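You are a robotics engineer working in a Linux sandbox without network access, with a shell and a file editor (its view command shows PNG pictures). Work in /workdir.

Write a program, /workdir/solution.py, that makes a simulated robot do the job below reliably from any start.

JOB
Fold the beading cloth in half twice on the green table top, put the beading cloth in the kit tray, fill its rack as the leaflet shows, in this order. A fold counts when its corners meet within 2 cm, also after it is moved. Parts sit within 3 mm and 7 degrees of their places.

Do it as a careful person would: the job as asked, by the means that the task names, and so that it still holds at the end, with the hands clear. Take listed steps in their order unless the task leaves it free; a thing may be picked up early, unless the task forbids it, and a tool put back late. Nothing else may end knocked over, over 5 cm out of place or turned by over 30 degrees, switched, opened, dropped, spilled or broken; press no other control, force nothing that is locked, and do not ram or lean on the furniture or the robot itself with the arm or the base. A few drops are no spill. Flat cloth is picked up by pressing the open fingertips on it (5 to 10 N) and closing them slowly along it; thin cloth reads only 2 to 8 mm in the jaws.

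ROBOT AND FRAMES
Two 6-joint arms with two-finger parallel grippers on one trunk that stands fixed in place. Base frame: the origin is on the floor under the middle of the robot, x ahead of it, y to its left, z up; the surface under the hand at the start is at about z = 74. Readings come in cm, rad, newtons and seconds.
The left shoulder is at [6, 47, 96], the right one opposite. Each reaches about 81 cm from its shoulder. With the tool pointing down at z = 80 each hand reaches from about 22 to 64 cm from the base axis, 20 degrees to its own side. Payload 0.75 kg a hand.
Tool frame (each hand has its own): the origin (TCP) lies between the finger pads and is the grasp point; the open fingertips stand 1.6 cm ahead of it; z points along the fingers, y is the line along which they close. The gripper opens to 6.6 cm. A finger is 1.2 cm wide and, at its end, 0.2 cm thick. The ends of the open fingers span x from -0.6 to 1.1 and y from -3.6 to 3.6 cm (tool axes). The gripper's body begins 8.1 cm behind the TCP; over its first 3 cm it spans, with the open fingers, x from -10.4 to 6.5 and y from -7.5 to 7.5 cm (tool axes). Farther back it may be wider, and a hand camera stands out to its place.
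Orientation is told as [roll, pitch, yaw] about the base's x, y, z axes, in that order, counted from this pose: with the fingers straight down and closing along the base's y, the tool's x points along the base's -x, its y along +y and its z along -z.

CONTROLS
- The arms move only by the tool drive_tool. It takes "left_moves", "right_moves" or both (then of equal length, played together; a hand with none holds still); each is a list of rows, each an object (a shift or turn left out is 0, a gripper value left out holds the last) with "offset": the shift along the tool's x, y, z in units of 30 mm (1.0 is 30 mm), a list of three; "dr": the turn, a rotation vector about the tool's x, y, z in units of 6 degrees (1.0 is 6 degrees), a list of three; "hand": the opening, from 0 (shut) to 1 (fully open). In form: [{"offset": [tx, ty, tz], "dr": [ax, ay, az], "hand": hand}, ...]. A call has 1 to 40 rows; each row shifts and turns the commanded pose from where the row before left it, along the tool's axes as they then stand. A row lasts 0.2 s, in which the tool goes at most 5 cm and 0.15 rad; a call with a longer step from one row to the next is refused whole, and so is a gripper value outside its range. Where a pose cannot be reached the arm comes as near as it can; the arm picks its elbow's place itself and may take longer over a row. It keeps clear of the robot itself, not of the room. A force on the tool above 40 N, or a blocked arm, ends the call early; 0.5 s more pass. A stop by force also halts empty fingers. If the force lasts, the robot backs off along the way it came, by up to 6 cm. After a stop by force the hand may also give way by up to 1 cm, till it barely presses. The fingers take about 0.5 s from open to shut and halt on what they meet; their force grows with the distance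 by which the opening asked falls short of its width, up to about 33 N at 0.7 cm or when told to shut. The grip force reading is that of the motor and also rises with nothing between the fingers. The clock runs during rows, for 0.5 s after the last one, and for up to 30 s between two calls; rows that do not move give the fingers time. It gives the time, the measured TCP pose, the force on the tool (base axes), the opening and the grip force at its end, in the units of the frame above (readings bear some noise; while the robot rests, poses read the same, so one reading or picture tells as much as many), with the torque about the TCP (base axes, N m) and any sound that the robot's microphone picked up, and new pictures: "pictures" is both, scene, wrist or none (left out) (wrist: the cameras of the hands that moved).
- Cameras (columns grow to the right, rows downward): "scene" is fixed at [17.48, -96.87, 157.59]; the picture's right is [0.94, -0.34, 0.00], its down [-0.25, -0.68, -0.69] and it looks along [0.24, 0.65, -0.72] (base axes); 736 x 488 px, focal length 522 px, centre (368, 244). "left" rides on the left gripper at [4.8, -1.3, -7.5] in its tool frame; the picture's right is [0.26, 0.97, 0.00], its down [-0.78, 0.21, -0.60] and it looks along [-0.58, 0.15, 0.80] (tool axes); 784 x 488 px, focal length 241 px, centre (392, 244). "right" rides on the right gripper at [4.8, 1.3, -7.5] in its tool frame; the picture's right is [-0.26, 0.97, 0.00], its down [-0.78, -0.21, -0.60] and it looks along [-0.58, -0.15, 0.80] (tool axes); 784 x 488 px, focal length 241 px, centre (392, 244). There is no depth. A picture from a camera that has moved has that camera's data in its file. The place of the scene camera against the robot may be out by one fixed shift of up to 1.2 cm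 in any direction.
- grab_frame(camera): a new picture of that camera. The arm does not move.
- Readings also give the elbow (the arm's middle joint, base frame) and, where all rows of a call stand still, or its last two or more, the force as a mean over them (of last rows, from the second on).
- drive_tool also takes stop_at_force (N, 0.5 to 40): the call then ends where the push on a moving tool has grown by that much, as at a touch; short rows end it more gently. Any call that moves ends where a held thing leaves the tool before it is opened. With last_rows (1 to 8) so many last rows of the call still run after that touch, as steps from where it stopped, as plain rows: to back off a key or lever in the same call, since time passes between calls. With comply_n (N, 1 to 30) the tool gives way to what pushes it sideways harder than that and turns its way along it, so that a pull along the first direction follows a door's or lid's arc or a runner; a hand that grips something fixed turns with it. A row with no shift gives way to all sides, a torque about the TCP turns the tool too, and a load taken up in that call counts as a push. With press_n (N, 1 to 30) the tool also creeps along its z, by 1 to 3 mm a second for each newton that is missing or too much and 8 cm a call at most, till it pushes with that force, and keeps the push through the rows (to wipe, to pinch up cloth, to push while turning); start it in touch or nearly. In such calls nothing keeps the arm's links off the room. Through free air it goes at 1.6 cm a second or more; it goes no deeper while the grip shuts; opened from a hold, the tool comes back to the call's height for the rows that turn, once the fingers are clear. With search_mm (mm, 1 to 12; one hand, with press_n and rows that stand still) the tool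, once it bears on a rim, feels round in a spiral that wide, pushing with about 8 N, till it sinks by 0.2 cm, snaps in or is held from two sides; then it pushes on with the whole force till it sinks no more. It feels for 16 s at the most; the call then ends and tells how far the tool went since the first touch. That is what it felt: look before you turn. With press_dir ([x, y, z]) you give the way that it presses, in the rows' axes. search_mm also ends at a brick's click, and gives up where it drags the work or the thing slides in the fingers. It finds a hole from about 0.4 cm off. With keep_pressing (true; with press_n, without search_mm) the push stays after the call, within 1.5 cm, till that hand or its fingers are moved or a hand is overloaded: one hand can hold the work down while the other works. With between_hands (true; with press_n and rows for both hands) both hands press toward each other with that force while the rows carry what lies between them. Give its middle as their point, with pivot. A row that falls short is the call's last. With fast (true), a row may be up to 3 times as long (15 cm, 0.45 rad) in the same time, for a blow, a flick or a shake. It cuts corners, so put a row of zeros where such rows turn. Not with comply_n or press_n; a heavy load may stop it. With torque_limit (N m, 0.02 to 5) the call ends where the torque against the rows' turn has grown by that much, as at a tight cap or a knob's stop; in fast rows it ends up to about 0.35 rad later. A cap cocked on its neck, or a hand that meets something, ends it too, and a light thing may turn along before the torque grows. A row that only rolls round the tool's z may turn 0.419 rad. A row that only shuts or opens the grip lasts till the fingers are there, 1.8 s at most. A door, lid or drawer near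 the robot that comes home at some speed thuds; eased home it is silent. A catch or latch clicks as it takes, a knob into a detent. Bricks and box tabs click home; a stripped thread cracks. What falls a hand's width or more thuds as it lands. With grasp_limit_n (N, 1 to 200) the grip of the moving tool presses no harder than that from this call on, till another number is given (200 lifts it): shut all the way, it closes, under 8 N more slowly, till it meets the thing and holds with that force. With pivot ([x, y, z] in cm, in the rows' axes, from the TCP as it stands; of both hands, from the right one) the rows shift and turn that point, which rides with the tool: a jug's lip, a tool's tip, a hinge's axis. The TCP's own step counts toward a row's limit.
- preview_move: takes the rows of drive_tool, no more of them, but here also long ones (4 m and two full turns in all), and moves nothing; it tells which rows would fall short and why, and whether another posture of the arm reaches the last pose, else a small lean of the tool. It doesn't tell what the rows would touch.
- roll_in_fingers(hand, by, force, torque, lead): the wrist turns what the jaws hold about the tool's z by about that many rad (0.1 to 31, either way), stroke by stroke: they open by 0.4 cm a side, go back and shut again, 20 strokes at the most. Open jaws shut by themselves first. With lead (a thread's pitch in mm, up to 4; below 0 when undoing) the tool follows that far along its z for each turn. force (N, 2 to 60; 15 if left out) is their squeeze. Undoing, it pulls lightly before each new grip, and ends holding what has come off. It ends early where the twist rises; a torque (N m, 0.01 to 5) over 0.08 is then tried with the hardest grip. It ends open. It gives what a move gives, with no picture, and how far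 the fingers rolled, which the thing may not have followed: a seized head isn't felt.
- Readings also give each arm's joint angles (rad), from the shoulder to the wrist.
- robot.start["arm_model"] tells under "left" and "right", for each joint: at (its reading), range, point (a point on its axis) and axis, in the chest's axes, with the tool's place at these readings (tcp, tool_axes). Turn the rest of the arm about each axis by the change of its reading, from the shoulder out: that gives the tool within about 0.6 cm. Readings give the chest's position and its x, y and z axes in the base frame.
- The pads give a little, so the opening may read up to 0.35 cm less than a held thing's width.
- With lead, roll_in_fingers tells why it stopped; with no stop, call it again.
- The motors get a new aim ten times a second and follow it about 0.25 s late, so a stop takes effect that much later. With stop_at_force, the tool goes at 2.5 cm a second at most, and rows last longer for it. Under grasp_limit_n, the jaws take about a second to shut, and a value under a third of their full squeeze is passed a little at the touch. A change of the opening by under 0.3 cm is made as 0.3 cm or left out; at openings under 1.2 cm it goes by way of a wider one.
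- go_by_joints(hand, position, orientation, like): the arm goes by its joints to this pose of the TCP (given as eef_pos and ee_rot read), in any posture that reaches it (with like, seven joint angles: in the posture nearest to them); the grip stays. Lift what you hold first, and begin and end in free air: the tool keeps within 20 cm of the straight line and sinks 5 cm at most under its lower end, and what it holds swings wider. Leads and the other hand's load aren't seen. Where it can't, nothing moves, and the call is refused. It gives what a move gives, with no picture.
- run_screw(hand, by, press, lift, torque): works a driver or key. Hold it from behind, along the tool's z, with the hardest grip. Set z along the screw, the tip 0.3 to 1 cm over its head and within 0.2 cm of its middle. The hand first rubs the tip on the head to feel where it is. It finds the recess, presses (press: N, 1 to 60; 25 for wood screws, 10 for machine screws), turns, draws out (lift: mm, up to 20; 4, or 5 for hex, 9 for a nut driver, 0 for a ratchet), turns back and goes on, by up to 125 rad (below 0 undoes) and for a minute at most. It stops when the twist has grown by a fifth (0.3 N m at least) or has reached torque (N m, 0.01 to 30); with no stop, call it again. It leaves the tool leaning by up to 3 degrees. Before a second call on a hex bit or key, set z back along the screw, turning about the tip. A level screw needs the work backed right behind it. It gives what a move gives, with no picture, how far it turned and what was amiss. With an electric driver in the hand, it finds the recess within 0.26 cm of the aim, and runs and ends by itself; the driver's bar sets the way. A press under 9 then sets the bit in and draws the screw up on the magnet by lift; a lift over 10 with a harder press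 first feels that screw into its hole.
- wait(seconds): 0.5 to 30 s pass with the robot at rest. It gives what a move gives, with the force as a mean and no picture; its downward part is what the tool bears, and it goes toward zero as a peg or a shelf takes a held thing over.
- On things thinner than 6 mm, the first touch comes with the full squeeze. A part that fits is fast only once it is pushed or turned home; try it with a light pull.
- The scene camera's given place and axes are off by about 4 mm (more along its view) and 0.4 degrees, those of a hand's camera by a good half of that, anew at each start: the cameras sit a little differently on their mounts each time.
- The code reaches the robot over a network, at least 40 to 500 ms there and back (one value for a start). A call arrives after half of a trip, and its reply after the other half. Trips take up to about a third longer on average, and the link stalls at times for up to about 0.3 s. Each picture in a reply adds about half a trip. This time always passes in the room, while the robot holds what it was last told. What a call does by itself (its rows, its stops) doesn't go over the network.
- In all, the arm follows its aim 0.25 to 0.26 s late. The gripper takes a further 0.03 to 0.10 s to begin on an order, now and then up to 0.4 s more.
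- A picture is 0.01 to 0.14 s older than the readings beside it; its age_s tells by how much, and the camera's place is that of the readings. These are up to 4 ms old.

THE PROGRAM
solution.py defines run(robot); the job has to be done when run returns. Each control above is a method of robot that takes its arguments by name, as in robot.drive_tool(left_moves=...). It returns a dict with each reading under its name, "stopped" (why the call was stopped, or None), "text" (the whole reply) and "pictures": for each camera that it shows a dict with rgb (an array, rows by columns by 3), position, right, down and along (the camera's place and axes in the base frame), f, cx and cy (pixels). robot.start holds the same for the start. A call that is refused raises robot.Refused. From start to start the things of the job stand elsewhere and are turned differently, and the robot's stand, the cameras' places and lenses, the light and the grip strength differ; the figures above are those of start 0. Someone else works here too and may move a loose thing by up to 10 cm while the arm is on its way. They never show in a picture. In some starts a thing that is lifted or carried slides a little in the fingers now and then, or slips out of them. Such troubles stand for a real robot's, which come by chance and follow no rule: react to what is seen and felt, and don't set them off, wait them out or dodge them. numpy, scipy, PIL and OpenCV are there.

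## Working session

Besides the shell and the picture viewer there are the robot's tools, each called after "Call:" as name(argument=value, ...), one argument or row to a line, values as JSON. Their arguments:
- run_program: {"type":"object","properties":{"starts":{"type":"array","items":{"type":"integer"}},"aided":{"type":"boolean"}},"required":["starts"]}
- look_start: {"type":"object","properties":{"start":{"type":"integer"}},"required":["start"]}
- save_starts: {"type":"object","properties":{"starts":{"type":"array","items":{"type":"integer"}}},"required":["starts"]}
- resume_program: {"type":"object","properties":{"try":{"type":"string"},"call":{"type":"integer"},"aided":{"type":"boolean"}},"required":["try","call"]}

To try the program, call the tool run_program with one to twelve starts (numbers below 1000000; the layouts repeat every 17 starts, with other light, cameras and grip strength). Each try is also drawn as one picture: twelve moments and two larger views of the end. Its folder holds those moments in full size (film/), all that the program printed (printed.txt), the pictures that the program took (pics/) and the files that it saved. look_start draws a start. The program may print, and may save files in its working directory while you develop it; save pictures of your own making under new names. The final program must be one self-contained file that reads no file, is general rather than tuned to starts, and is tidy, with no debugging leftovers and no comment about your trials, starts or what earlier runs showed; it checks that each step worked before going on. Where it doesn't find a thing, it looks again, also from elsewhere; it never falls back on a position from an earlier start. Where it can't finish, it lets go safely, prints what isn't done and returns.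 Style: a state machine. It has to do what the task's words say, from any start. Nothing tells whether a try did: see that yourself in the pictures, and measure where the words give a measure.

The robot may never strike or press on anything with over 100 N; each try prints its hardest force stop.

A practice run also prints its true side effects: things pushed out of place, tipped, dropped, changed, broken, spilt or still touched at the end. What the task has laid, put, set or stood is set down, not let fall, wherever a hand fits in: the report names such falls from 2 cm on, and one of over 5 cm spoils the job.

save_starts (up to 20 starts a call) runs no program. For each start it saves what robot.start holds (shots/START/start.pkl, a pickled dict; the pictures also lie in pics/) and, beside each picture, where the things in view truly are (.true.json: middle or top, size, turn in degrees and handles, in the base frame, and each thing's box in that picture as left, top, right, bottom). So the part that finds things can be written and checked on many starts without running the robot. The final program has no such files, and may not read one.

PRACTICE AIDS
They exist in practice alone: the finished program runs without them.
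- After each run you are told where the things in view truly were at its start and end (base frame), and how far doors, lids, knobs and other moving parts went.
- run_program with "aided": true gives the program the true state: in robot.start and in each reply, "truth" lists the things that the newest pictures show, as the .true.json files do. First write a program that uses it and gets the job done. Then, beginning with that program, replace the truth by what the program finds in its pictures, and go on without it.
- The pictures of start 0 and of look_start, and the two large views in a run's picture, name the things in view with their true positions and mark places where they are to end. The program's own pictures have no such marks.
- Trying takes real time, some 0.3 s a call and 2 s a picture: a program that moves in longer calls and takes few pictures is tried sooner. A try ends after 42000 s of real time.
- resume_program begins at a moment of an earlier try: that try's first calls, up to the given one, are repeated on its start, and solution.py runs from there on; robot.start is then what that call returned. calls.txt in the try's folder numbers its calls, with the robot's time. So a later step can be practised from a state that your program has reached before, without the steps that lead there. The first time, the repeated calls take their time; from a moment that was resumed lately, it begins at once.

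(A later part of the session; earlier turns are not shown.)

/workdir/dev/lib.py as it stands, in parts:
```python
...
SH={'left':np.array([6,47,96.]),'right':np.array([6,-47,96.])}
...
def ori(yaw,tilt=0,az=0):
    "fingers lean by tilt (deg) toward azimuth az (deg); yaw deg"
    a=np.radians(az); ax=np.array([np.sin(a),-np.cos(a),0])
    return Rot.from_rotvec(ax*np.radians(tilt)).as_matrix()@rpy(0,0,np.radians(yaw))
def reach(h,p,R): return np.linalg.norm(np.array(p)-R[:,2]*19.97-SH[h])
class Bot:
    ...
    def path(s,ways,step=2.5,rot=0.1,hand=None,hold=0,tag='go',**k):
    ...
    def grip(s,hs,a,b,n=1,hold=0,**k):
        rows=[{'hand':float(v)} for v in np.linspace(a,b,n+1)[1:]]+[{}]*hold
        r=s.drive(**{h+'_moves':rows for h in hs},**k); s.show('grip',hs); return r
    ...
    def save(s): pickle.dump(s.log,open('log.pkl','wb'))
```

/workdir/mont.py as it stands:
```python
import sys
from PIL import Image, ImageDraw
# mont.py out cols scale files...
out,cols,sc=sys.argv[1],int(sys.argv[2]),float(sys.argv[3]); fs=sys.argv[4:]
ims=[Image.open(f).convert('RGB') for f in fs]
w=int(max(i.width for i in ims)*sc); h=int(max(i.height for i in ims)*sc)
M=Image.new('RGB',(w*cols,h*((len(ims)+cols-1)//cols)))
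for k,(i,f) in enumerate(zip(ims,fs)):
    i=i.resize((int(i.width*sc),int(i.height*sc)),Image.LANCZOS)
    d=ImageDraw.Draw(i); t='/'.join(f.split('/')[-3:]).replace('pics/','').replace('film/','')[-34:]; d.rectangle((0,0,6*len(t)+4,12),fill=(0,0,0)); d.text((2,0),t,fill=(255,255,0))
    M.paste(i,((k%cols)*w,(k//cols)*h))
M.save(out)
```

```bash
cd /workdir/runs/004_start0/pics; head -28 ../printed.txt | sed "s/'name.*top_z/top_z/"; python3 /workdir/mont.py /workdir/v/a.png 3 0.66 $(ls *.png | grep -v ^000 | grep -v scene)
```

```text
[1] go t=2.4 l [30.56, 13.98, 84.55] [-0.675, -0.241, 0.078] F[1.5, -0.9, 3.3] o6.59 g0.0 
variant 1.5 4.5 0 7 0
[2] go t=4.9 r [30.43, -15.78, 84.71] [0.014, -0.007, 0.072] F[0.3, 1.1, 2.9] o6.59 g0.0 
[3] go t=6.4 r [30.1, -15.96, 77.05] [0.002, -0.004, 0.08] F[1.6, 0.5, 2.3] o6.59 g0.1 
[4] press t=9.0 r [30.12, -15.91, 75.75] [0.004, -0.006, 0.082] F[1.8, 1.7, 7.3] o6.59 g0.0 
[5] grip t=14.2 r [30.2, -15.92, 75.65] [0.002, -0.01, 0.089] F[-0.1, -3.3, 9.4] o0.0 g25.9 
[6] go t=16.0 r [30.23, -16.3, 80.09] [-0.026, 0.019, 0.091] F[-2.1, -0.8, -4.0] o0.0 g25.3 
{top_z': 75.2, 'own_corners': [[25.8, 11.6, 74.1], [28.7, -19.4, 74.1], [60.7, -18.1, 74.1], [58.0, 14.1, 74.1]], 'lies_open': 1.0}
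[7] go t=17.5 r [30.6, -15.85, 77.66] [-0.014, 0.009, 0.091] F[-4.2, -6.2, 1.9] o0.0 g25.3 
[8] grip t=19.0 r [30.69, -15.72, 77.56] [-0.008, 0.006, 0.091] F[-3.5, -5.4, 1.8] o6.59 g0.1 
[9] go t=20.5 r [30.15, -16.15, 84.63] [-0.025, 0.019, 0.087] F[0.2, -2.6, -4.8] o6.59 g0.0 
{top_z': 75.2, 'own_corners': [[25.8, 11.6, 74.1], [28.7, -19.4, 74.1], [60.7, -18.1, 74.1], [58.0, 14.1, 74.1]], 'lies_open': 1.0}
variant 4.5 1.5 90 7 0
[10] go t=24.5 r [32.77, -17.21, 84.89] [-0.005, -0.006, 1.649] F[-3.5, -3.0, -1.1] o6.59 g0.1 
[11] go t=26.0 r [33.56, -16.97, 77.88] [-0.017, -0.019, 1.653] F[0.0, 1.5, 2.7] o6.59 g0.0 
[12] press t=28.6 r [33.66, -16.94, 75.68] [-0.023, -0.025, 1.653] F[-4.9, -3.1, 15.1] o6.59 g0.0 
[13] grip t=36.2 r [33.73, -16.9, 75.69] [-0.023, -0.025, 1.653] F[-1.7, -1.3, 9.9] o0.27 g33.4 
[14] go t=38.0 r [34.02, -17.5, 80.14] [0.009, 0.003, 1.653] F[-1.1, -0.5, -4.9] o0.25 g33.3 
{top_z': 80.2, 'own_corners': [[25.0, 10.3, 74.1], [31.6, -19.6, 77.3], [57.2, -20.9, 74.1], [57.4, 11.4, 74.1]], 'lies_open': 0.93}
[15] go t=39.5 r [34.23, -16.91, 77.67] [-0.005, -0.009, 1.651] F[-3.5, -6.5, 2.1] o0.25 g33.2 
[16] grip t=41.0 r [34.27, -16.84, 77.61] [-0.005, -0.007, 1.649] F[-5.0, -6.7, 0.8] o6.57 g0.0 
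[17] go t=42.5 r [33.44, -17.14, 84.61] [0.011, 0.007, 1.649] F[0.4, -1.0, -4.7] o6.57 g0.1 
{top_z': 75.5, 'own_corners': [[25.0, 11.6, 74.1], [27.0, -20.2, 74.1], [57.2, -20.9, 74.1], [57.4, 11.4, 74.1]], 'lies_open': 1.0}
variant 3.5 3.5 -45 7 0
[18] go t=48.2 r [31.04, -16.36, 84.65] [0.016, -0.001, -0.791] F[3.6, 2.9, -2.4] o6.57 g0.0 
[19] go t=49.7 r [30.85, -16.32, 77.99] [0.026, 0.0, -0.792] F[1.5, 0.4, 2.1] o6.57 g0.0 
[20] press t=52.4 r [30.88, -16.27, 75.74] [0.028, 0.0, -0.792] F[-2.0, -4.1, 17.1] o6.59 g1.4 
[21] grip t=59.6 r [30.72, -16.11, 75.63] [0.026, 0.009, -0.794] F[-1.9, -1.1, 10.6] o0.22 g32.8 
```

View /workdir/v/a.png

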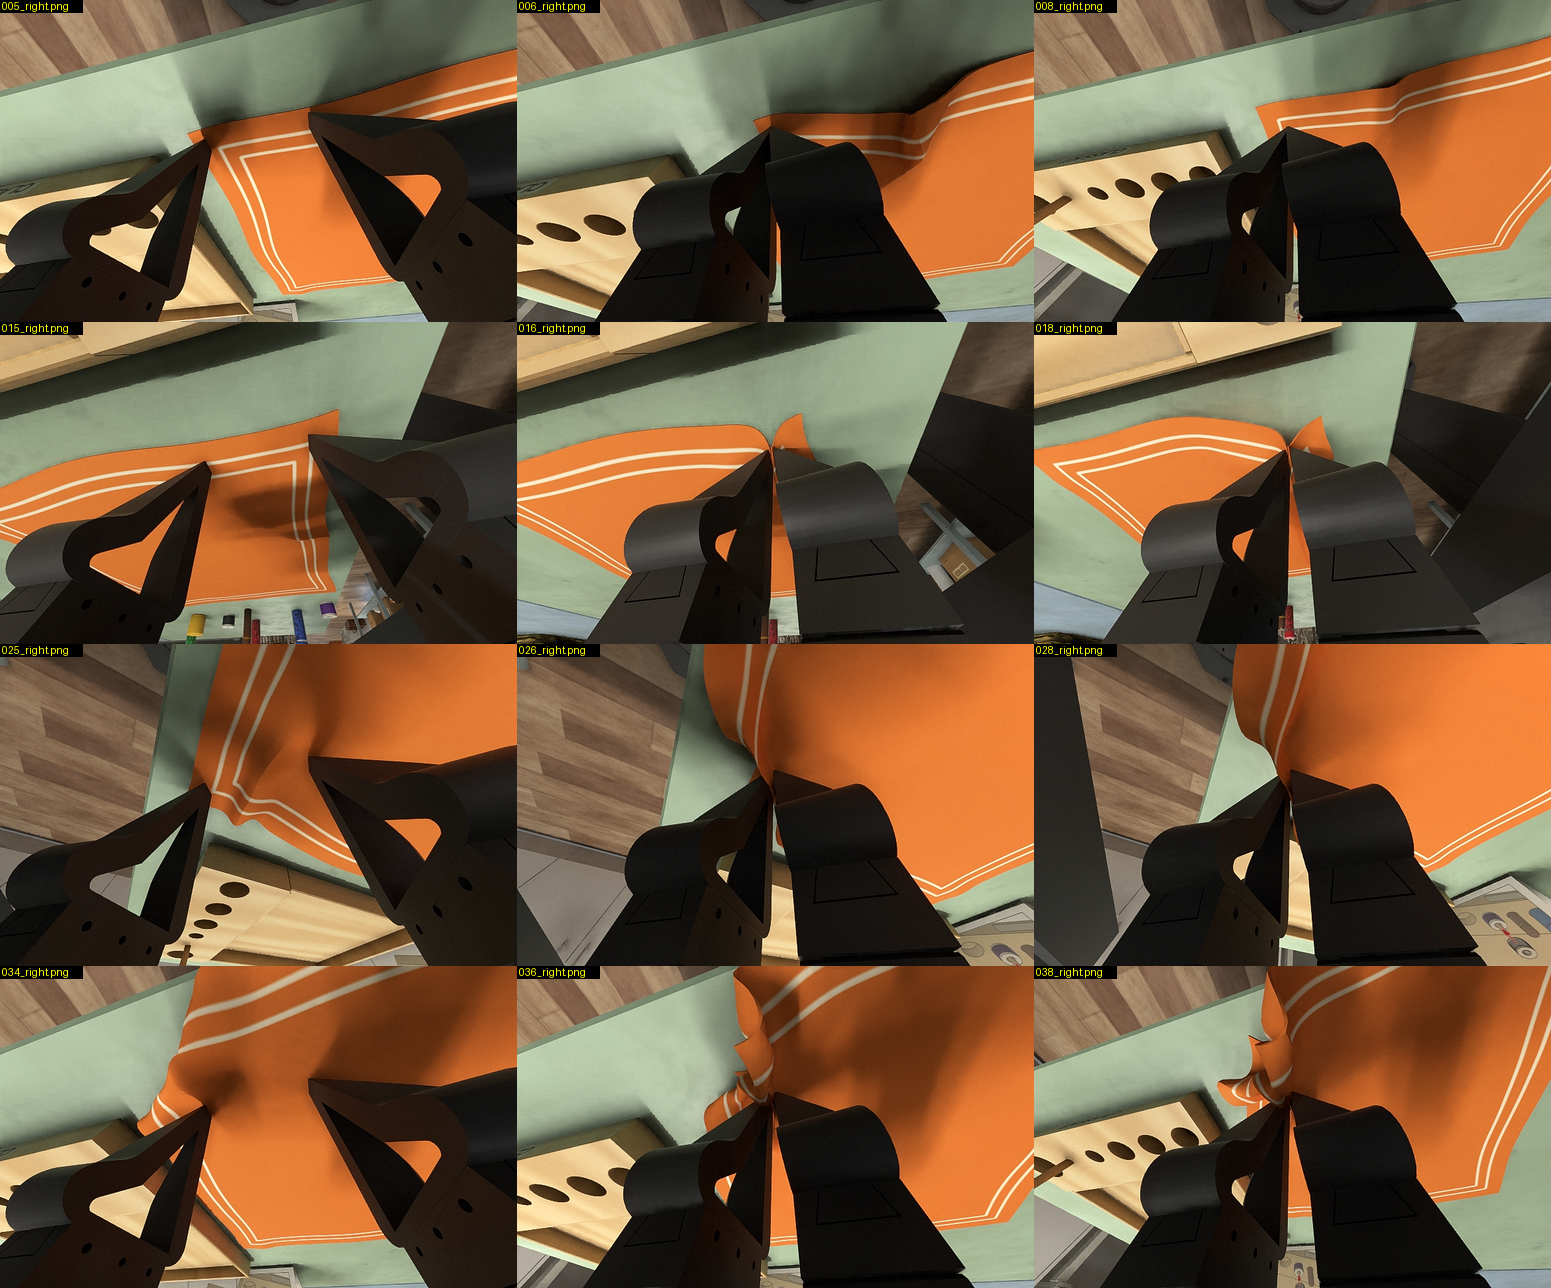

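```bash
cd /workdir
cat > solution.py <<'E'
import sys; sys.path.insert(0,'/workdir/dev')
from lib import *
def run(robot):
    b=Bot(robot); rng=np.random.default_rng(1)
    T=[t for t in b.truth if t['name']=='green table top'][0]['top']
    def sample(h):
        sg=1 if h=='left' else -1
        while True:
            p=np.array([rng.uniform(26,T[0]+(5 if sg>0 else -5)),sg*rng.uniform(14,45),rng.uniform(86,100)])
            az=np.degrees(np.arctan2(p[1]-SH[h][1],p[0]-6))
            R=ori(rng.uniform(-70,70),rng.choice([0,0,rng.uniform(-20,40)]),az+rng.uniform(-60,60))
            if 25<reach(h,p,R)<57: return p,R
    for i in range(24):
        b.path({h:[sample(h)] for h in SH},step=3.5,rot=0.14,hold=2,pictures='wrist')
    b.path({'left':[([35,14,88],ori(0))],'right':[([35,-14,88],ori(0))]},hold=2,pictures='wrist')
    for o in (0.75,0.5,0.25,0):
        b.grip(list(SH),o,o,hold=3,pictures='wrist')
    b.save()
E
```

```text
(no output)
```

Call:
run_program(
  starts=[0,6,12],
  aided=true,
)

```text
start 0: the program ran to its end; ended at 94 s after 29 calls; force stops 0; side effects: none; picture: runs/005_start0/film.png
truly, at the start (base frame, cm): beading cloth middle [44.0, -3.5, 74.1], its own corners [[25.8, 11.6, 74.1], [28.9, -20.6, 74.1], [61.1, -18.0, 74.1], [58.0, 14.2, 74.1]], 100% lying open; green table top top [54.5, -2.0, 74.0], turned -90.0 degrees; kit tray top [50.0, -35.5, 74.5], turned -90.0 degrees; sample tube middle [43.9, 29.5, 77.2], turned -24.0 degrees; sample tube middle [60.3, 28.6, 77.2], turned 61.0 degrees; sample tube middle [33.1, 22.4, 77.2], turned 148.0 degrees; needle case middle [43.4, 19.3, 77.2], turned -96.0 degrees; thread bobbin middle [27.0, 18.9, 75.1], turned 99.0 degrees; thread bobbin middle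 [48.9, 23.3, 75.1], turned 152.0 degrees; beeswax cake middle [55.8, 21.7, 75.7], turned -166.0 degrees; kit tray middle [46.0, -35.5, 77.5], turned -90.0 degrees
truly, at the end (base frame, cm): beading cloth middle [44.0, -3.5, 74.1], its own corners [[25.8, 11.6, 74.1], [28.9, -20.6, 74.1], [61.1, -18.0, 74.1], [58.0, 14.2, 74.1]], 100% lying open; green table top top [54.5, -2.0, 74.0], turned -90.0 degrees; kit tray top [50.0, -35.5, 74.5], turned -90.0 degrees; sample tube middle [60.3, 28.6, 77.2], turned 61.0 degrees; sample tube middle [33.1, 22.4, 77.2], turned 148.0 degrees; needle case middle [43.4, 19.3, 77.2], turned -96.0 degrees; thread bobbin middle [27.0, 18.9, 75.1], turned 99.0 degrees; thread bobbin middle [48.9, 23.3, 75.1], turned 152.0 degrees; beeswax cake middle [55.8, 21.7, 75.7], turned -166.0 degrees; kit tray middle [46.0, -35.5, 77.5], turned -90.0 degrees
9, -0.904] F[-7.1, 4.2, -0.8] o6.59 g0.0 r [44.73, -33.17, 98.12] [0.0, 0.002, 0.552] F[-7.2, -3.3, -2.2] o6.59 g0.1 
[16] go t=53.6 l [51.93, 21.21, 87.2] [-0.002, -0.007, 1.11] F[-10.4, 5.3, -0.1] o6.59 g0.1 r [40.37, -15.34, 88.59] [-0.11, -0.23, 0.452] F[-5.5, -4.9, 0.9] o6.59 g0.1 
[17] go t=57.9 l [57.87, 18.91, 92.99] [-0.171, -0.361, -0.826] F[-12.3, 3.9, -1.6] o6.59 g0.0 r [27.46, -18.98, 88.36] [-0.003, -0.005, 0.094] F[5.6, 6.5, -2.5] o6.59 g0.0 
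[18] go t=61.6 l [58.25, 38.54, 94.59] [-0.625, 0.147, 0.791] F[10.0, 0.4, -1.3] o6.59 g0.0 r [33.79, -17.03, 94.57] [0.005, 0.002, -0.578] F[-5.6, -4.7, -1.0] o6.59 g0.0 
[19] go t=64.7 l [29.49, 37.22, 95.37] [-0.005, -0.023, 0.271] F[6.2, -2.4, 0.0] o6.59 g0.0 r [29.97, -25.43, 86.14] [-0.002, 0.005, -1.018] F[6.0, 5.6, -1.6] o6.59 g0.1 
[20] go t=68.2 l [40.92, 40.96, 90.38] [0.078, -0.509, -1.192] F[-6.4, -1.5, -0.1] o6.59 g0.0 r [48.0, -37.71, 90.81] [-0.001, 0.007, -0.918] F[-9.2, -1.9, -0.8] o6.59 g0.1 
[21] go t=72.7 l [55.5, 27.67, 87.12] [-0.23, 0.176, 1.026] F[-5.7, 1.5, 0.9] o6.59 g0.2 r [37.1, -17.33, 94.73] [-0.01, -0.002, 0.285] F[-6.5, -5.7, -1.4] o6.59 g0.1 
[22] go t=75.2 l [52.38, 41.93, 94.12] [0.181, 0.042, 0.471] F[0.3, -1.2, -4.2] o6.59 g0.0 r [48.71, -33.92, 99.08] [0.003, 0.01, -0.354] F[-9.9, -3.7, -3.0] o6.59 g0.1 
[23] go t=78.2 l [32.02, 23.05, 93.86] [0.011, -0.028, 0.143] F[5.8, -4.4, -0.2] o6.59 g0.1 r [48.73, -28.48, 97.84] [0.002, 0.004, -1.089] F[-9.8, -4.7, -2.4] o6.59 g0.0 
[24] go t=82.9 l [46.22, 21.35, 92.11] [-0.007, 0.007, 1.077] F[-8.5, 5.1, -1.1] o6.59 g0.0 r [27.82, -20.21, 87.4] [-0.014, 0.007, 1.166] F[4.8, 6.1, -1.8] o6.59 g0.0 
[25] go t=86.6 l [35.64, 14.09, 87.51] [0.011, 0.002, 0.025] F[5.2, -6.4, -0.4] o6.59 g0.1 r [34.44, -13.97, 88.32] [-0.002, -0.002, 0.016] F[-5.4, -6.7, -0.5] o6.59 g0.1 
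[26] grip t=88.5 l [35.62, 14.04, 87.51] [0.009, 0.002, 0.025] F[5.4, -5.5, 0.0] o5.0 g0.1 r [34.5, -13.91, 88.35] [0.0, -0.005, 0.016] F[-3.0, -3.0, 0.4] o5.0 g0.1 
[27] grip t=90.4 l [35.65, 14.09, 87.51] [0.011, 0.0, 0.021] F[3.8, -4.7, -0.6] o3.3 g0.1 r [34.51, -13.95, 88.36] [-0.002, -0.005, 0.012] F[-3.5, -2.7, 0.4] o3.3 g0.0 
[28] grip t=92.3 l [35.59, 14.06, 87.43] [0.009, 0.0, 0.021] F[5.5, -6.5, -1.9] o1.69 g0.2 r [34.46, -13.88, 88.37] [0.004, 0.0, 0.014] F[-4.1, -3.1, -0.3] o1.69 g0.0 
[29] grip t=94.2 l [35.54, 14.08, 87.37] [0.007, 0.0, 0.017] F[5.2, -6.7, -1.0] o0.0 g25.6 r [34.49, -13.89, 88.37] [0.004, 0.0, 0.014] F[-2.5, -3.8, 0.3] o0.0 g25.6

start 6: the program ran to its end; ended at 93 s after 29 calls; force stops 0; side effects: none; picture: runs/005_start6/film.png
truly, at the start (base frame, cm): beading cloth middle [49.6, 0.8, 74.1], its own corners [[32.3, 16.8, 74.1], [33.8, -15.5, 74.1], [66.1, -14.5, 74.1], [64.5, 17.7, 74.1]], 100% lying open; green table top top [59.5, 3.0, 74.0], turned -90.0 degrees; kit tray top [55.0, -30.5, 74.5], turned -90.0 degrees; sample tube middle [60.6, 35.7, 77.2], turned -172.0 degrees; sample tube middle [32.8, 32.9, 77.2], turned -83.0 degrees; sample tube middle [41.4, 51.8, 77.2], turned -52.0 degrees; needle case middle [38.1, 35.2, 77.2], turned -90.0 degrees; thread bobbin middle [56.8, 44.3, 75.1], turned 25.0 degrees; thread bobbin middle [52.5, 27.3, 75.1], turned -8.0 degrees; beeswax cake middle [34.6, 40.2, 75.7], turned -114.0 degrees; kit tray middle [51.0, -30.5, 77.5], turned -90.0 degrees
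truly, at the end (base frame, cm): beading cloth middle [49.6, 0.8, 74.1], its own corners [[32.3, 16.8, 74.1], [33.8, -15.5, 74.1], [66.1, -14.5, 74.1], [64.5, 17.7, 74.1]], 100% lying open; green table top top [59.5, 3.0, 74.0], turned -90.0 degrees; kit tray top [55.0, -30.5, 74.5], turned -90.0 degrees; sample tube middle [32.8, 32.9, 77.2], turned -83.0 degrees; sample tube middle [41.4, 51.8, 77.2], turned -52.0 degrees; needle case middle [38.1, 35.2, 77.2], turned -90.0 degrees; thread bobbin middle [56.8, 44.3, 75.1], turned 25.0 degrees; thread bobbin middle [52.5, 27.3, 75.1], turned -8.0 degrees; beeswax cake middle [34.6, 40.2, 75.7], turned -114.0 degrees; kit tray middle [51.0, -30.5, 77.5], turned -90.0 degrees
.244, 0.028, 0.422] F[2.1, 0.0, 3.4] o6.6 g0.0 r [53.33, -19.18, 92.98] [0.244, -0.318, -0.906] F[-4.6, -4.3, -0.7] o6.6 g0.1 
[16] go t=54.2 l [27.66, 19.62, 88.14] [0.01, 0.009, 0.092] F[5.0, -6.0, -1.7] o6.6 g0.0 r [53.39, -38.19, 94.86] [-0.625, -0.065, 0.86] F[5.6, 3.2, -1.1] o6.6 g0.1 
[17] go t=56.9 l [39.62, 16.87, 94.61] [-0.003, -0.005, -0.579] F[-7.8, 6.9, -1.4] o6.6 g0.0 r [28.91, -37.15, 95.41] [0.0, -0.014, 0.272] F[5.1, 3.0, 0.1] o6.6 g0.1 
[18] go t=60.5 l [32.35, 25.77, 85.96] [-0.008, 0.007, -1.026] F[5.5, -4.4, -2.2] o6.6 g0.0 r [38.78, -41.88, 90.43] [0.253, -0.454, -1.239] F[-4.9, -3.9, -0.3] o6.6 g0.0 
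[19] go t=64.6 l [59.23, 26.94, 87.68] [-0.251, 0.183, 1.005] F[-12.9, 3.2, 0.7] o6.6 g0.1 r [39.22, -17.01, 94.73] [-0.012, -0.005, 0.281] F[-7.6, -6.4, -1.8] o6.6 g0.2 
[20] go t=67.1 l [56.42, 42.26, 94.14] [0.178, 0.037, 0.489] F[8.6, -1.8, -2.0] o6.6 g0.2 r [53.26, -33.79, 98.88] [0.005, 0.012, -0.356] F[-11.7, -4.4, -3.5] o6.6 g0.1 
[21] go t=70.1 l [32.55, 23.08, 94.05] [0.019, -0.019, 0.135] F[6.0, -5.3, -0.7] o6.6 g0.0 r [53.91, -28.08, 97.83] [-0.007, 0.005, -1.086] F[-12.8, -6.1, -3.2] o6.6 g0.1 
[22] go t=74.6 l [49.26, 21.59, 91.92] [-0.007, 0.007, 1.084] F[-9.3, 5.9, -0.4] o6.6 g0.0 r [27.94, -20.48, 87.55] [-0.017, 0.005, 1.167] F[4.9, 7.0, -2.1] o6.6 g0.1 
[23] go t=78.9 l [28.62, 33.61, 86.53] [0.002, -0.009, -1.037] F[2.8, -1.7, -0.7] o6.6 g0.1 r [48.6, -21.85, 90.13] [0.007, 0.0, 0.812] F[-9.6, -5.5, -1.9] o6.6 g0.1 
[24] go t=82.3 l [56.88, 39.45, 88.35] [0.063, 0.136, 0.298] F[-13.2, 0.6, -1.3] o6.6 g0.2 r [41.13, -28.89, 93.05] [0.0, 0.005, -0.702] F[8.3, 5.0, -0.1] o6.6 g0.1 
[25] go t=86.2 l [35.54, 13.99, 87.2] [0.019, 0.003, 0.009] F[5.5, -6.1, -1.2] o6.6 g0.0 r [34.87, -14.5, 88.33] [-0.007, -0.011, -0.024] F[-5.0, -6.4, 0.8] o6.6 g0.0 
[26] grip t=87.9 l [35.55, 13.97, 87.2] [0.018, 0.002, 0.009] F[6.8, -7.0, -1.7] o5.0 g0.0 r [34.87, -14.45, 88.34] [-0.007, -0.01, -0.012] F[-4.7, -5.8, 0.3] o5.0 g0.1 
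[27] grip t=89.7 l [35.57, 13.95, 87.2] [0.016, 0.0, 0.009] F[6.1, -7.6, -1.1] o3.3 g0.1 r [34.86, -14.38, 88.37] [-0.005, -0.011, -0.012] F[-4.9, -5.3, -0.1] o3.3 g0.1 
[28] grip t=91.4 l [35.53, 14.13, 87.23] [0.024, 0.002, 0.007] F[2.0, -1.6, -3.2] o1.7 g0.1 r [34.91, -14.41, 88.29] [-0.009, -0.011, -0.012] F[-4.4, -6.7, -0.9] o1.7 g0.0 
[29] grip t=93.2 l [35.53, 14.12, 87.25] [0.023, 0.002, 0.007] F[3.0, -3.8, -2.5] o0.0 g26.0 r [34.91, -14.37, 88.3] [-0.007, -0.011, -0.012] F[-2.9, -3.2, 0.5] o0.0 g25.7

start 12: the program ran to its end; ended at 97 s after 29 calls; force stops 0; side effects: none; picture: runs/005_start12/film.png
truly, at the start (base frame, cm): beading cloth middle [38.5, -6.9, 74.1], its own corners [[20.7, 8.8, 74.1], [22.9, -23.5, 74.1], [55.2, -21.9, 74.1], [53.0, 10.3, 74.1]], 100% lying open; green table top top [49.5, -7.0, 74.0], turned -90.0 degrees; sample tube middle [52.0, 35.1, 77.2], turned 145.0 degrees; sample tube middle [37.5, 31.7, 77.2], turned -78.0 degrees; sample tube middle [56.3, 22.1, 77.2], turned -84.0 degrees; needle case middle [26.5, 13.1, 77.2], turned -75.0 degrees; thread bobbin middle [36.5, 18.6, 75.1], turned 109.0 degrees; thread bobbin middle [37.9, 14.0, 75.1], turned 4.0 degrees; beeswax cake middle [45.7, 24.8, 75.7], turned 29.0 degrees; kit tray middle [41.0, -40.5, 77.5], turned -90.0 degrees
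truly, at the end (base frame, cm): beading cloth middle [38.5, -6.9, 74.1], its own corners [[20.7, 8.8, 74.1], [22.9, -23.5, 74.1], [55.2, -21.9, 74.1], [53.0, 10.3, 74.1]], 100% lying open; green table top top [49.5, -7.0, 74.0], turned -90.0 degrees; sample tube middle [52.0, 35.1, 77.2], turned 145.0 degrees; sample tube middle [37.5, 31.7, 77.2], turned -78.0 degrees; sample tube middle [56.3, 22.1, 77.2], turned -84.0 degrees; needle case middle [26.5, 13.1, 77.2], turned -75.0 degrees; thread bobbin middle [36.5, 18.6, 75.1], turned 109.0 degrees; thread bobbin middle [37.9, 14.0, 75.1], turned 4.0 degrees; beeswax cake middle [45.7, 24.8, 75.7], turned 29.0 degrees; kit tray middle [41.0, -40.5, 77.5], turned -90.0 degrees; leaflet middle [69.3, -39.0, 87.3], turned -91.0 degrees
l [38.25, 25.98, 92.56] [0.005, 0.005, -0.909] F[-7.0, 4.0, -1.7] o6.6 g0.1 r [40.81, -33.05, 98.12] [-0.002, -0.002, 0.559] F[-7.4, -4.0, -2.8] o6.6 g0.1 
[16] go t=54.3 l [48.14, 21.41, 87.12] [0.0, -0.003, 1.115] F[-9.5, 5.9, 0.4] o6.6 g0.1 r [37.33, -15.36, 88.61] [-0.098, -0.231, 0.45] F[-4.5, -6.3, 0.1] o6.6 g0.1 
[17] go t=58.7 l [53.13, 18.89, 93.04] [-0.185, -0.361, -0.824] F[-10.4, 3.1, -1.0] o6.6 g0.0 r [27.21, -19.04, 88.39] [0.002, -0.002, 0.096] F[5.8, 6.1, -1.7] o6.6 g0.0 
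[18] go t=62.6 l [53.59, 38.57, 94.89] [-0.62, 0.148, 0.782] F[9.0, -0.3, -1.8] o6.6 g0.1 r [32.07, -16.93, 94.66] [0.0, 0.0, -0.576] F[-5.2, -6.0, -1.3] o6.6 g0.1 
[19] go t=65.7 l [29.02, 36.92, 95.51] [-0.012, -0.014, 0.276] F[5.7, -0.7, 0.8] o6.6 g0.1 r [29.14, -25.61, 86.08] [0.003, 0.005, -1.027] F[3.5, 4.8, -2.3] o6.6 g0.0 
[20] go t=69.3 l [38.52, 41.11, 90.29] [0.073, -0.505, -1.189] F[-5.8, -1.6, 0.0] o6.6 g0.0 r [43.26, -37.42, 90.73] [0.0, 0.007, -0.908] F[-7.8, -1.6, -0.2] o6.6 g0.0 
[21] go t=74.0 l [51.24, 27.65, 87.17] [-0.23, 0.189, 1.023] F[-8.7, 3.6, 0.5] o6.6 g0.0 r [34.98, -17.44, 94.73] [-0.009, 0.0, 0.278] F[-5.5, -6.0, -2.0] o6.6 g0.1 
[22] go t=76.6 l [48.13, 41.76, 94.4] [0.183, 0.033, 0.475] F[-0.9, -0.6, -3.9] o6.6 g0.1 r [43.7, -33.61, 98.73] [0.0, 0.017, -0.351] F[-3.7, -1.1, -4.2] o6.6 g0.1 
[23] go t=79.7 l [31.47, 23.03, 93.93] [0.011, -0.026, 0.138] F[5.7, -4.2, 0.1] o6.6 g0.1 r [44.02, -28.56, 98.26] [0.01, -0.005, -1.091] F[-8.0, -4.8, -1.1] o6.6 g0.0 
[24] go t=84.5 l [43.0, 21.56, 91.85] [-0.003, 0.005, 1.084] F[-7.5, 5.3, -1.6] o6.6 g0.0 r [27.52, -20.26, 87.79] [-0.01, 0.004, 1.168] F[4.1, 3.5, 1.0] o6.6 g0.0 
[25] go t=88.4 l [35.74, 14.04, 88.41] [-0.002, -0.007, 0.026] F[0.1, 0.1, 1.8] o6.6 g0.0 r [34.37, -13.97, 88.08] [-0.004, 0.002, 0.021] F[-6.1, -5.6, 0.5] o6.6 g0.0 
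[26] grip t=90.5 l [35.71, 14.06, 88.32] [-0.002, -0.003, 0.016] F[-0.8, 0.7, 2.2] o5.0 g0.1 r [34.38, -13.99, 88.11] [-0.005, 0.004, 0.021] F[-5.8, -6.6, -0.1] o5.0 g0.1 
[27] grip t=92.5 l [35.75, 14.02, 88.24] [-0.004, -0.007, 0.014] F[3.1, -2.2, 2.0] o3.3 g0.0 r [34.45, -13.93, 88.1] [0.0, 0.0, 0.019] F[-3.3, -3.8, 1.4] o3.3 g0.1 
[28] grip t=94.6 l [35.7, 14.04, 88.23] [-0.002, -0.005, 0.014] F[-0.2, -0.4, 1.6] o1.6 g0.2 r [34.47, -13.92, 88.09] [0.0, 0.0, 0.017] F[-2.3, -2.3, 0.2] o1.7 g0.1 
[29] grip t=96.6 l [35.73, 14.03, 88.21] [-0.002, -0.007, 0.014] F[2.2, -2.5, 0.7] o0.0 g25.9 r [34.48, -13.93, 88.09] [0.0, 0.0, 0.017] F[-3.1, -2.7, 0.5] o0.0 g25.5
```

```bash
cd /workdir; sed -i "s/^np.set_printoptions.*/&\nimport builtins\ndef print(*a,**k):\n    with open('log.txt','a') as f: builtins.print(*a,**k,file=f)/" dev/lib.py; cd runs; python3 /workdir/mont.py /workdir/v/a.png 4 0.5 $(for s in 0 6 12; do ls 005_start$s/pics/*left.png | sed -n '3p;9p;14p;26p'; ls 005_start$s/pics/*right.png | sed -n '3p;9p;14p;26p'; done)
```

```text
(no output)
```

View /workdir/v/a.png

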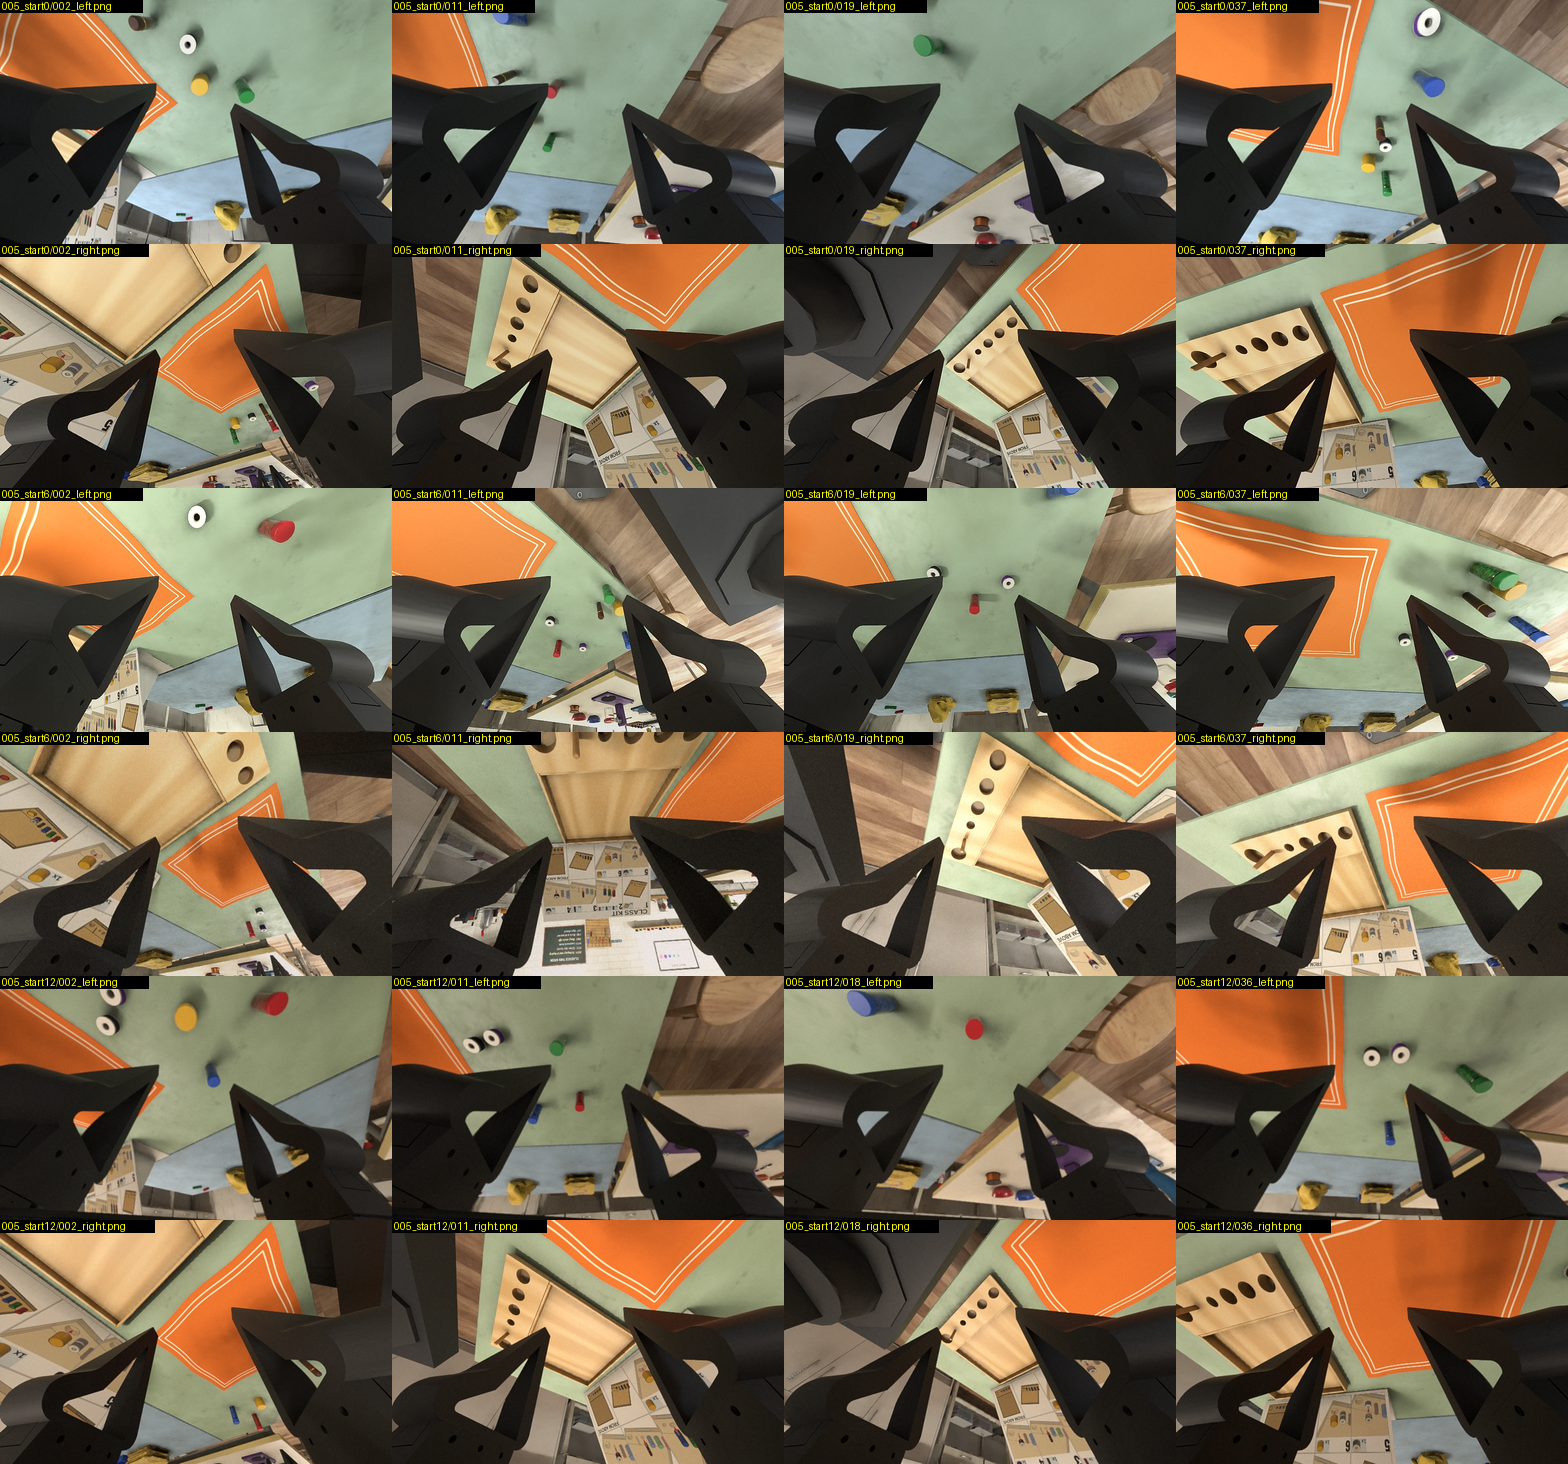

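```bash
cd /workdir; python3 - <<'E'
import pickle,numpy as np,cv2
L=pickle.load(open('runs/005_start0/log.pkl','rb'))
ims=[]
for n,k,r in [L[-5],L[-3],L[-1]]:
    im=r['pictures']['right']['rgb']; im=((im/255.)**0.55*255).astype(np.uint8)
    im=cv2.resize(im[140:],None,fx=2,fy=2,interpolation=cv2.INTER_CUBIC)
    for x in range(0,784,50): cv2.line(im,(2*x,0),(2*x,700),(0,255,255),1); cv2.putText(im,str(x),(2*x+2,12),0,0.45,(0,0,255),1)
    for y in range(150,488,50): cv2.line(im,(0,2*(y-140)),(1600,2*(y-140)),(0,255,255),1); cv2.putText(im,str(y),(2,2*(y-140)-2),0,0.45,(0,0,255),1)
    ims.append(im)
cv2.imwrite('v/a.png',np.vstack(ims[:2])[...,::-1])
for n,k,r in L[-5:]:
    for h in ('left','right'):
        p=r['pictures'][h]
        import sys; sys.path.insert(0,'dev'); from lib import rpy
        R=rpy(*r[h+'_ee_rot']); print(h,r[h+'_opening'],(R.T@(p['position']-r[h+'_eef_pos'])).round(3),(R.T@np.array([p['right'],p['down'],p['along']]).T).T.round(4).tolist())
E
```

```text
left 6.59 [ 4.79 -1.21 -7.59] [[0.2569, 0.9665, 0.0], [-0.7754, 0.2062, -0.5968], [-0.5767, 0.1533, 0.8025]]
right 6.59 [ 4.7   1.28 -7.46] [[-0.2546, 0.9671, 0.0001], [-0.7757, -0.2042, -0.5971], [-0.5774, -0.152, 0.8022]]
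left 5.0 [ 4.8  -1.2  -7.61] [[0.2565, 0.9665, 0.0007], [-0.7754, 0.2062, -0.5969], [-0.5772, 0.1526, 0.8024]]
right 5.0 [ 4.69  1.27 -7.45] [[-0.255, 0.9669, -0.0008], [-0.7756, -0.2051, -0.5969], [-0.5772, -0.1516, 0.8023]]
left 3.3 [ 4.8  -1.21 -7.61] [[0.2582, 0.9661, 0.0001], [-0.7748, 0.2072, -0.5974], [-0.5771, 0.1541, 0.8019]]
right 3.3 [ 4.72  1.29 -7.46] [[-0.2531, 0.9674, -0.0007], [-0.776, -0.2035, -0.5969], [-0.5777, -0.1506, 0.8023]]
left 1.69 [ 4.78 -1.19 -7.6 ] [[0.2572, 0.9664, 0.0002], [-0.7751, 0.2064, -0.5972], [-0.5771, 0.1533, 0.8021]]
right 1.69 [ 4.72  1.31 -7.43] [[-0.254, 0.9672, 0.0004], [-0.7763, -0.2035, -0.5967], [-0.5771, -0.1518, 0.8025]]
left 0.0 [ 4.79 -1.21 -7.59] [[0.2586, 0.9661, -0.0001], [-0.7751, 0.2073, -0.5968], [-0.5765, 0.1544, 0.8023]]
right 0.0 [ 4.72  1.31 -7.43] [[-0.2537, 0.9673, 0.0006], [-0.7757, -0.2031, -0.5974], [-0.5778, -0.1519, 0.802]]
```

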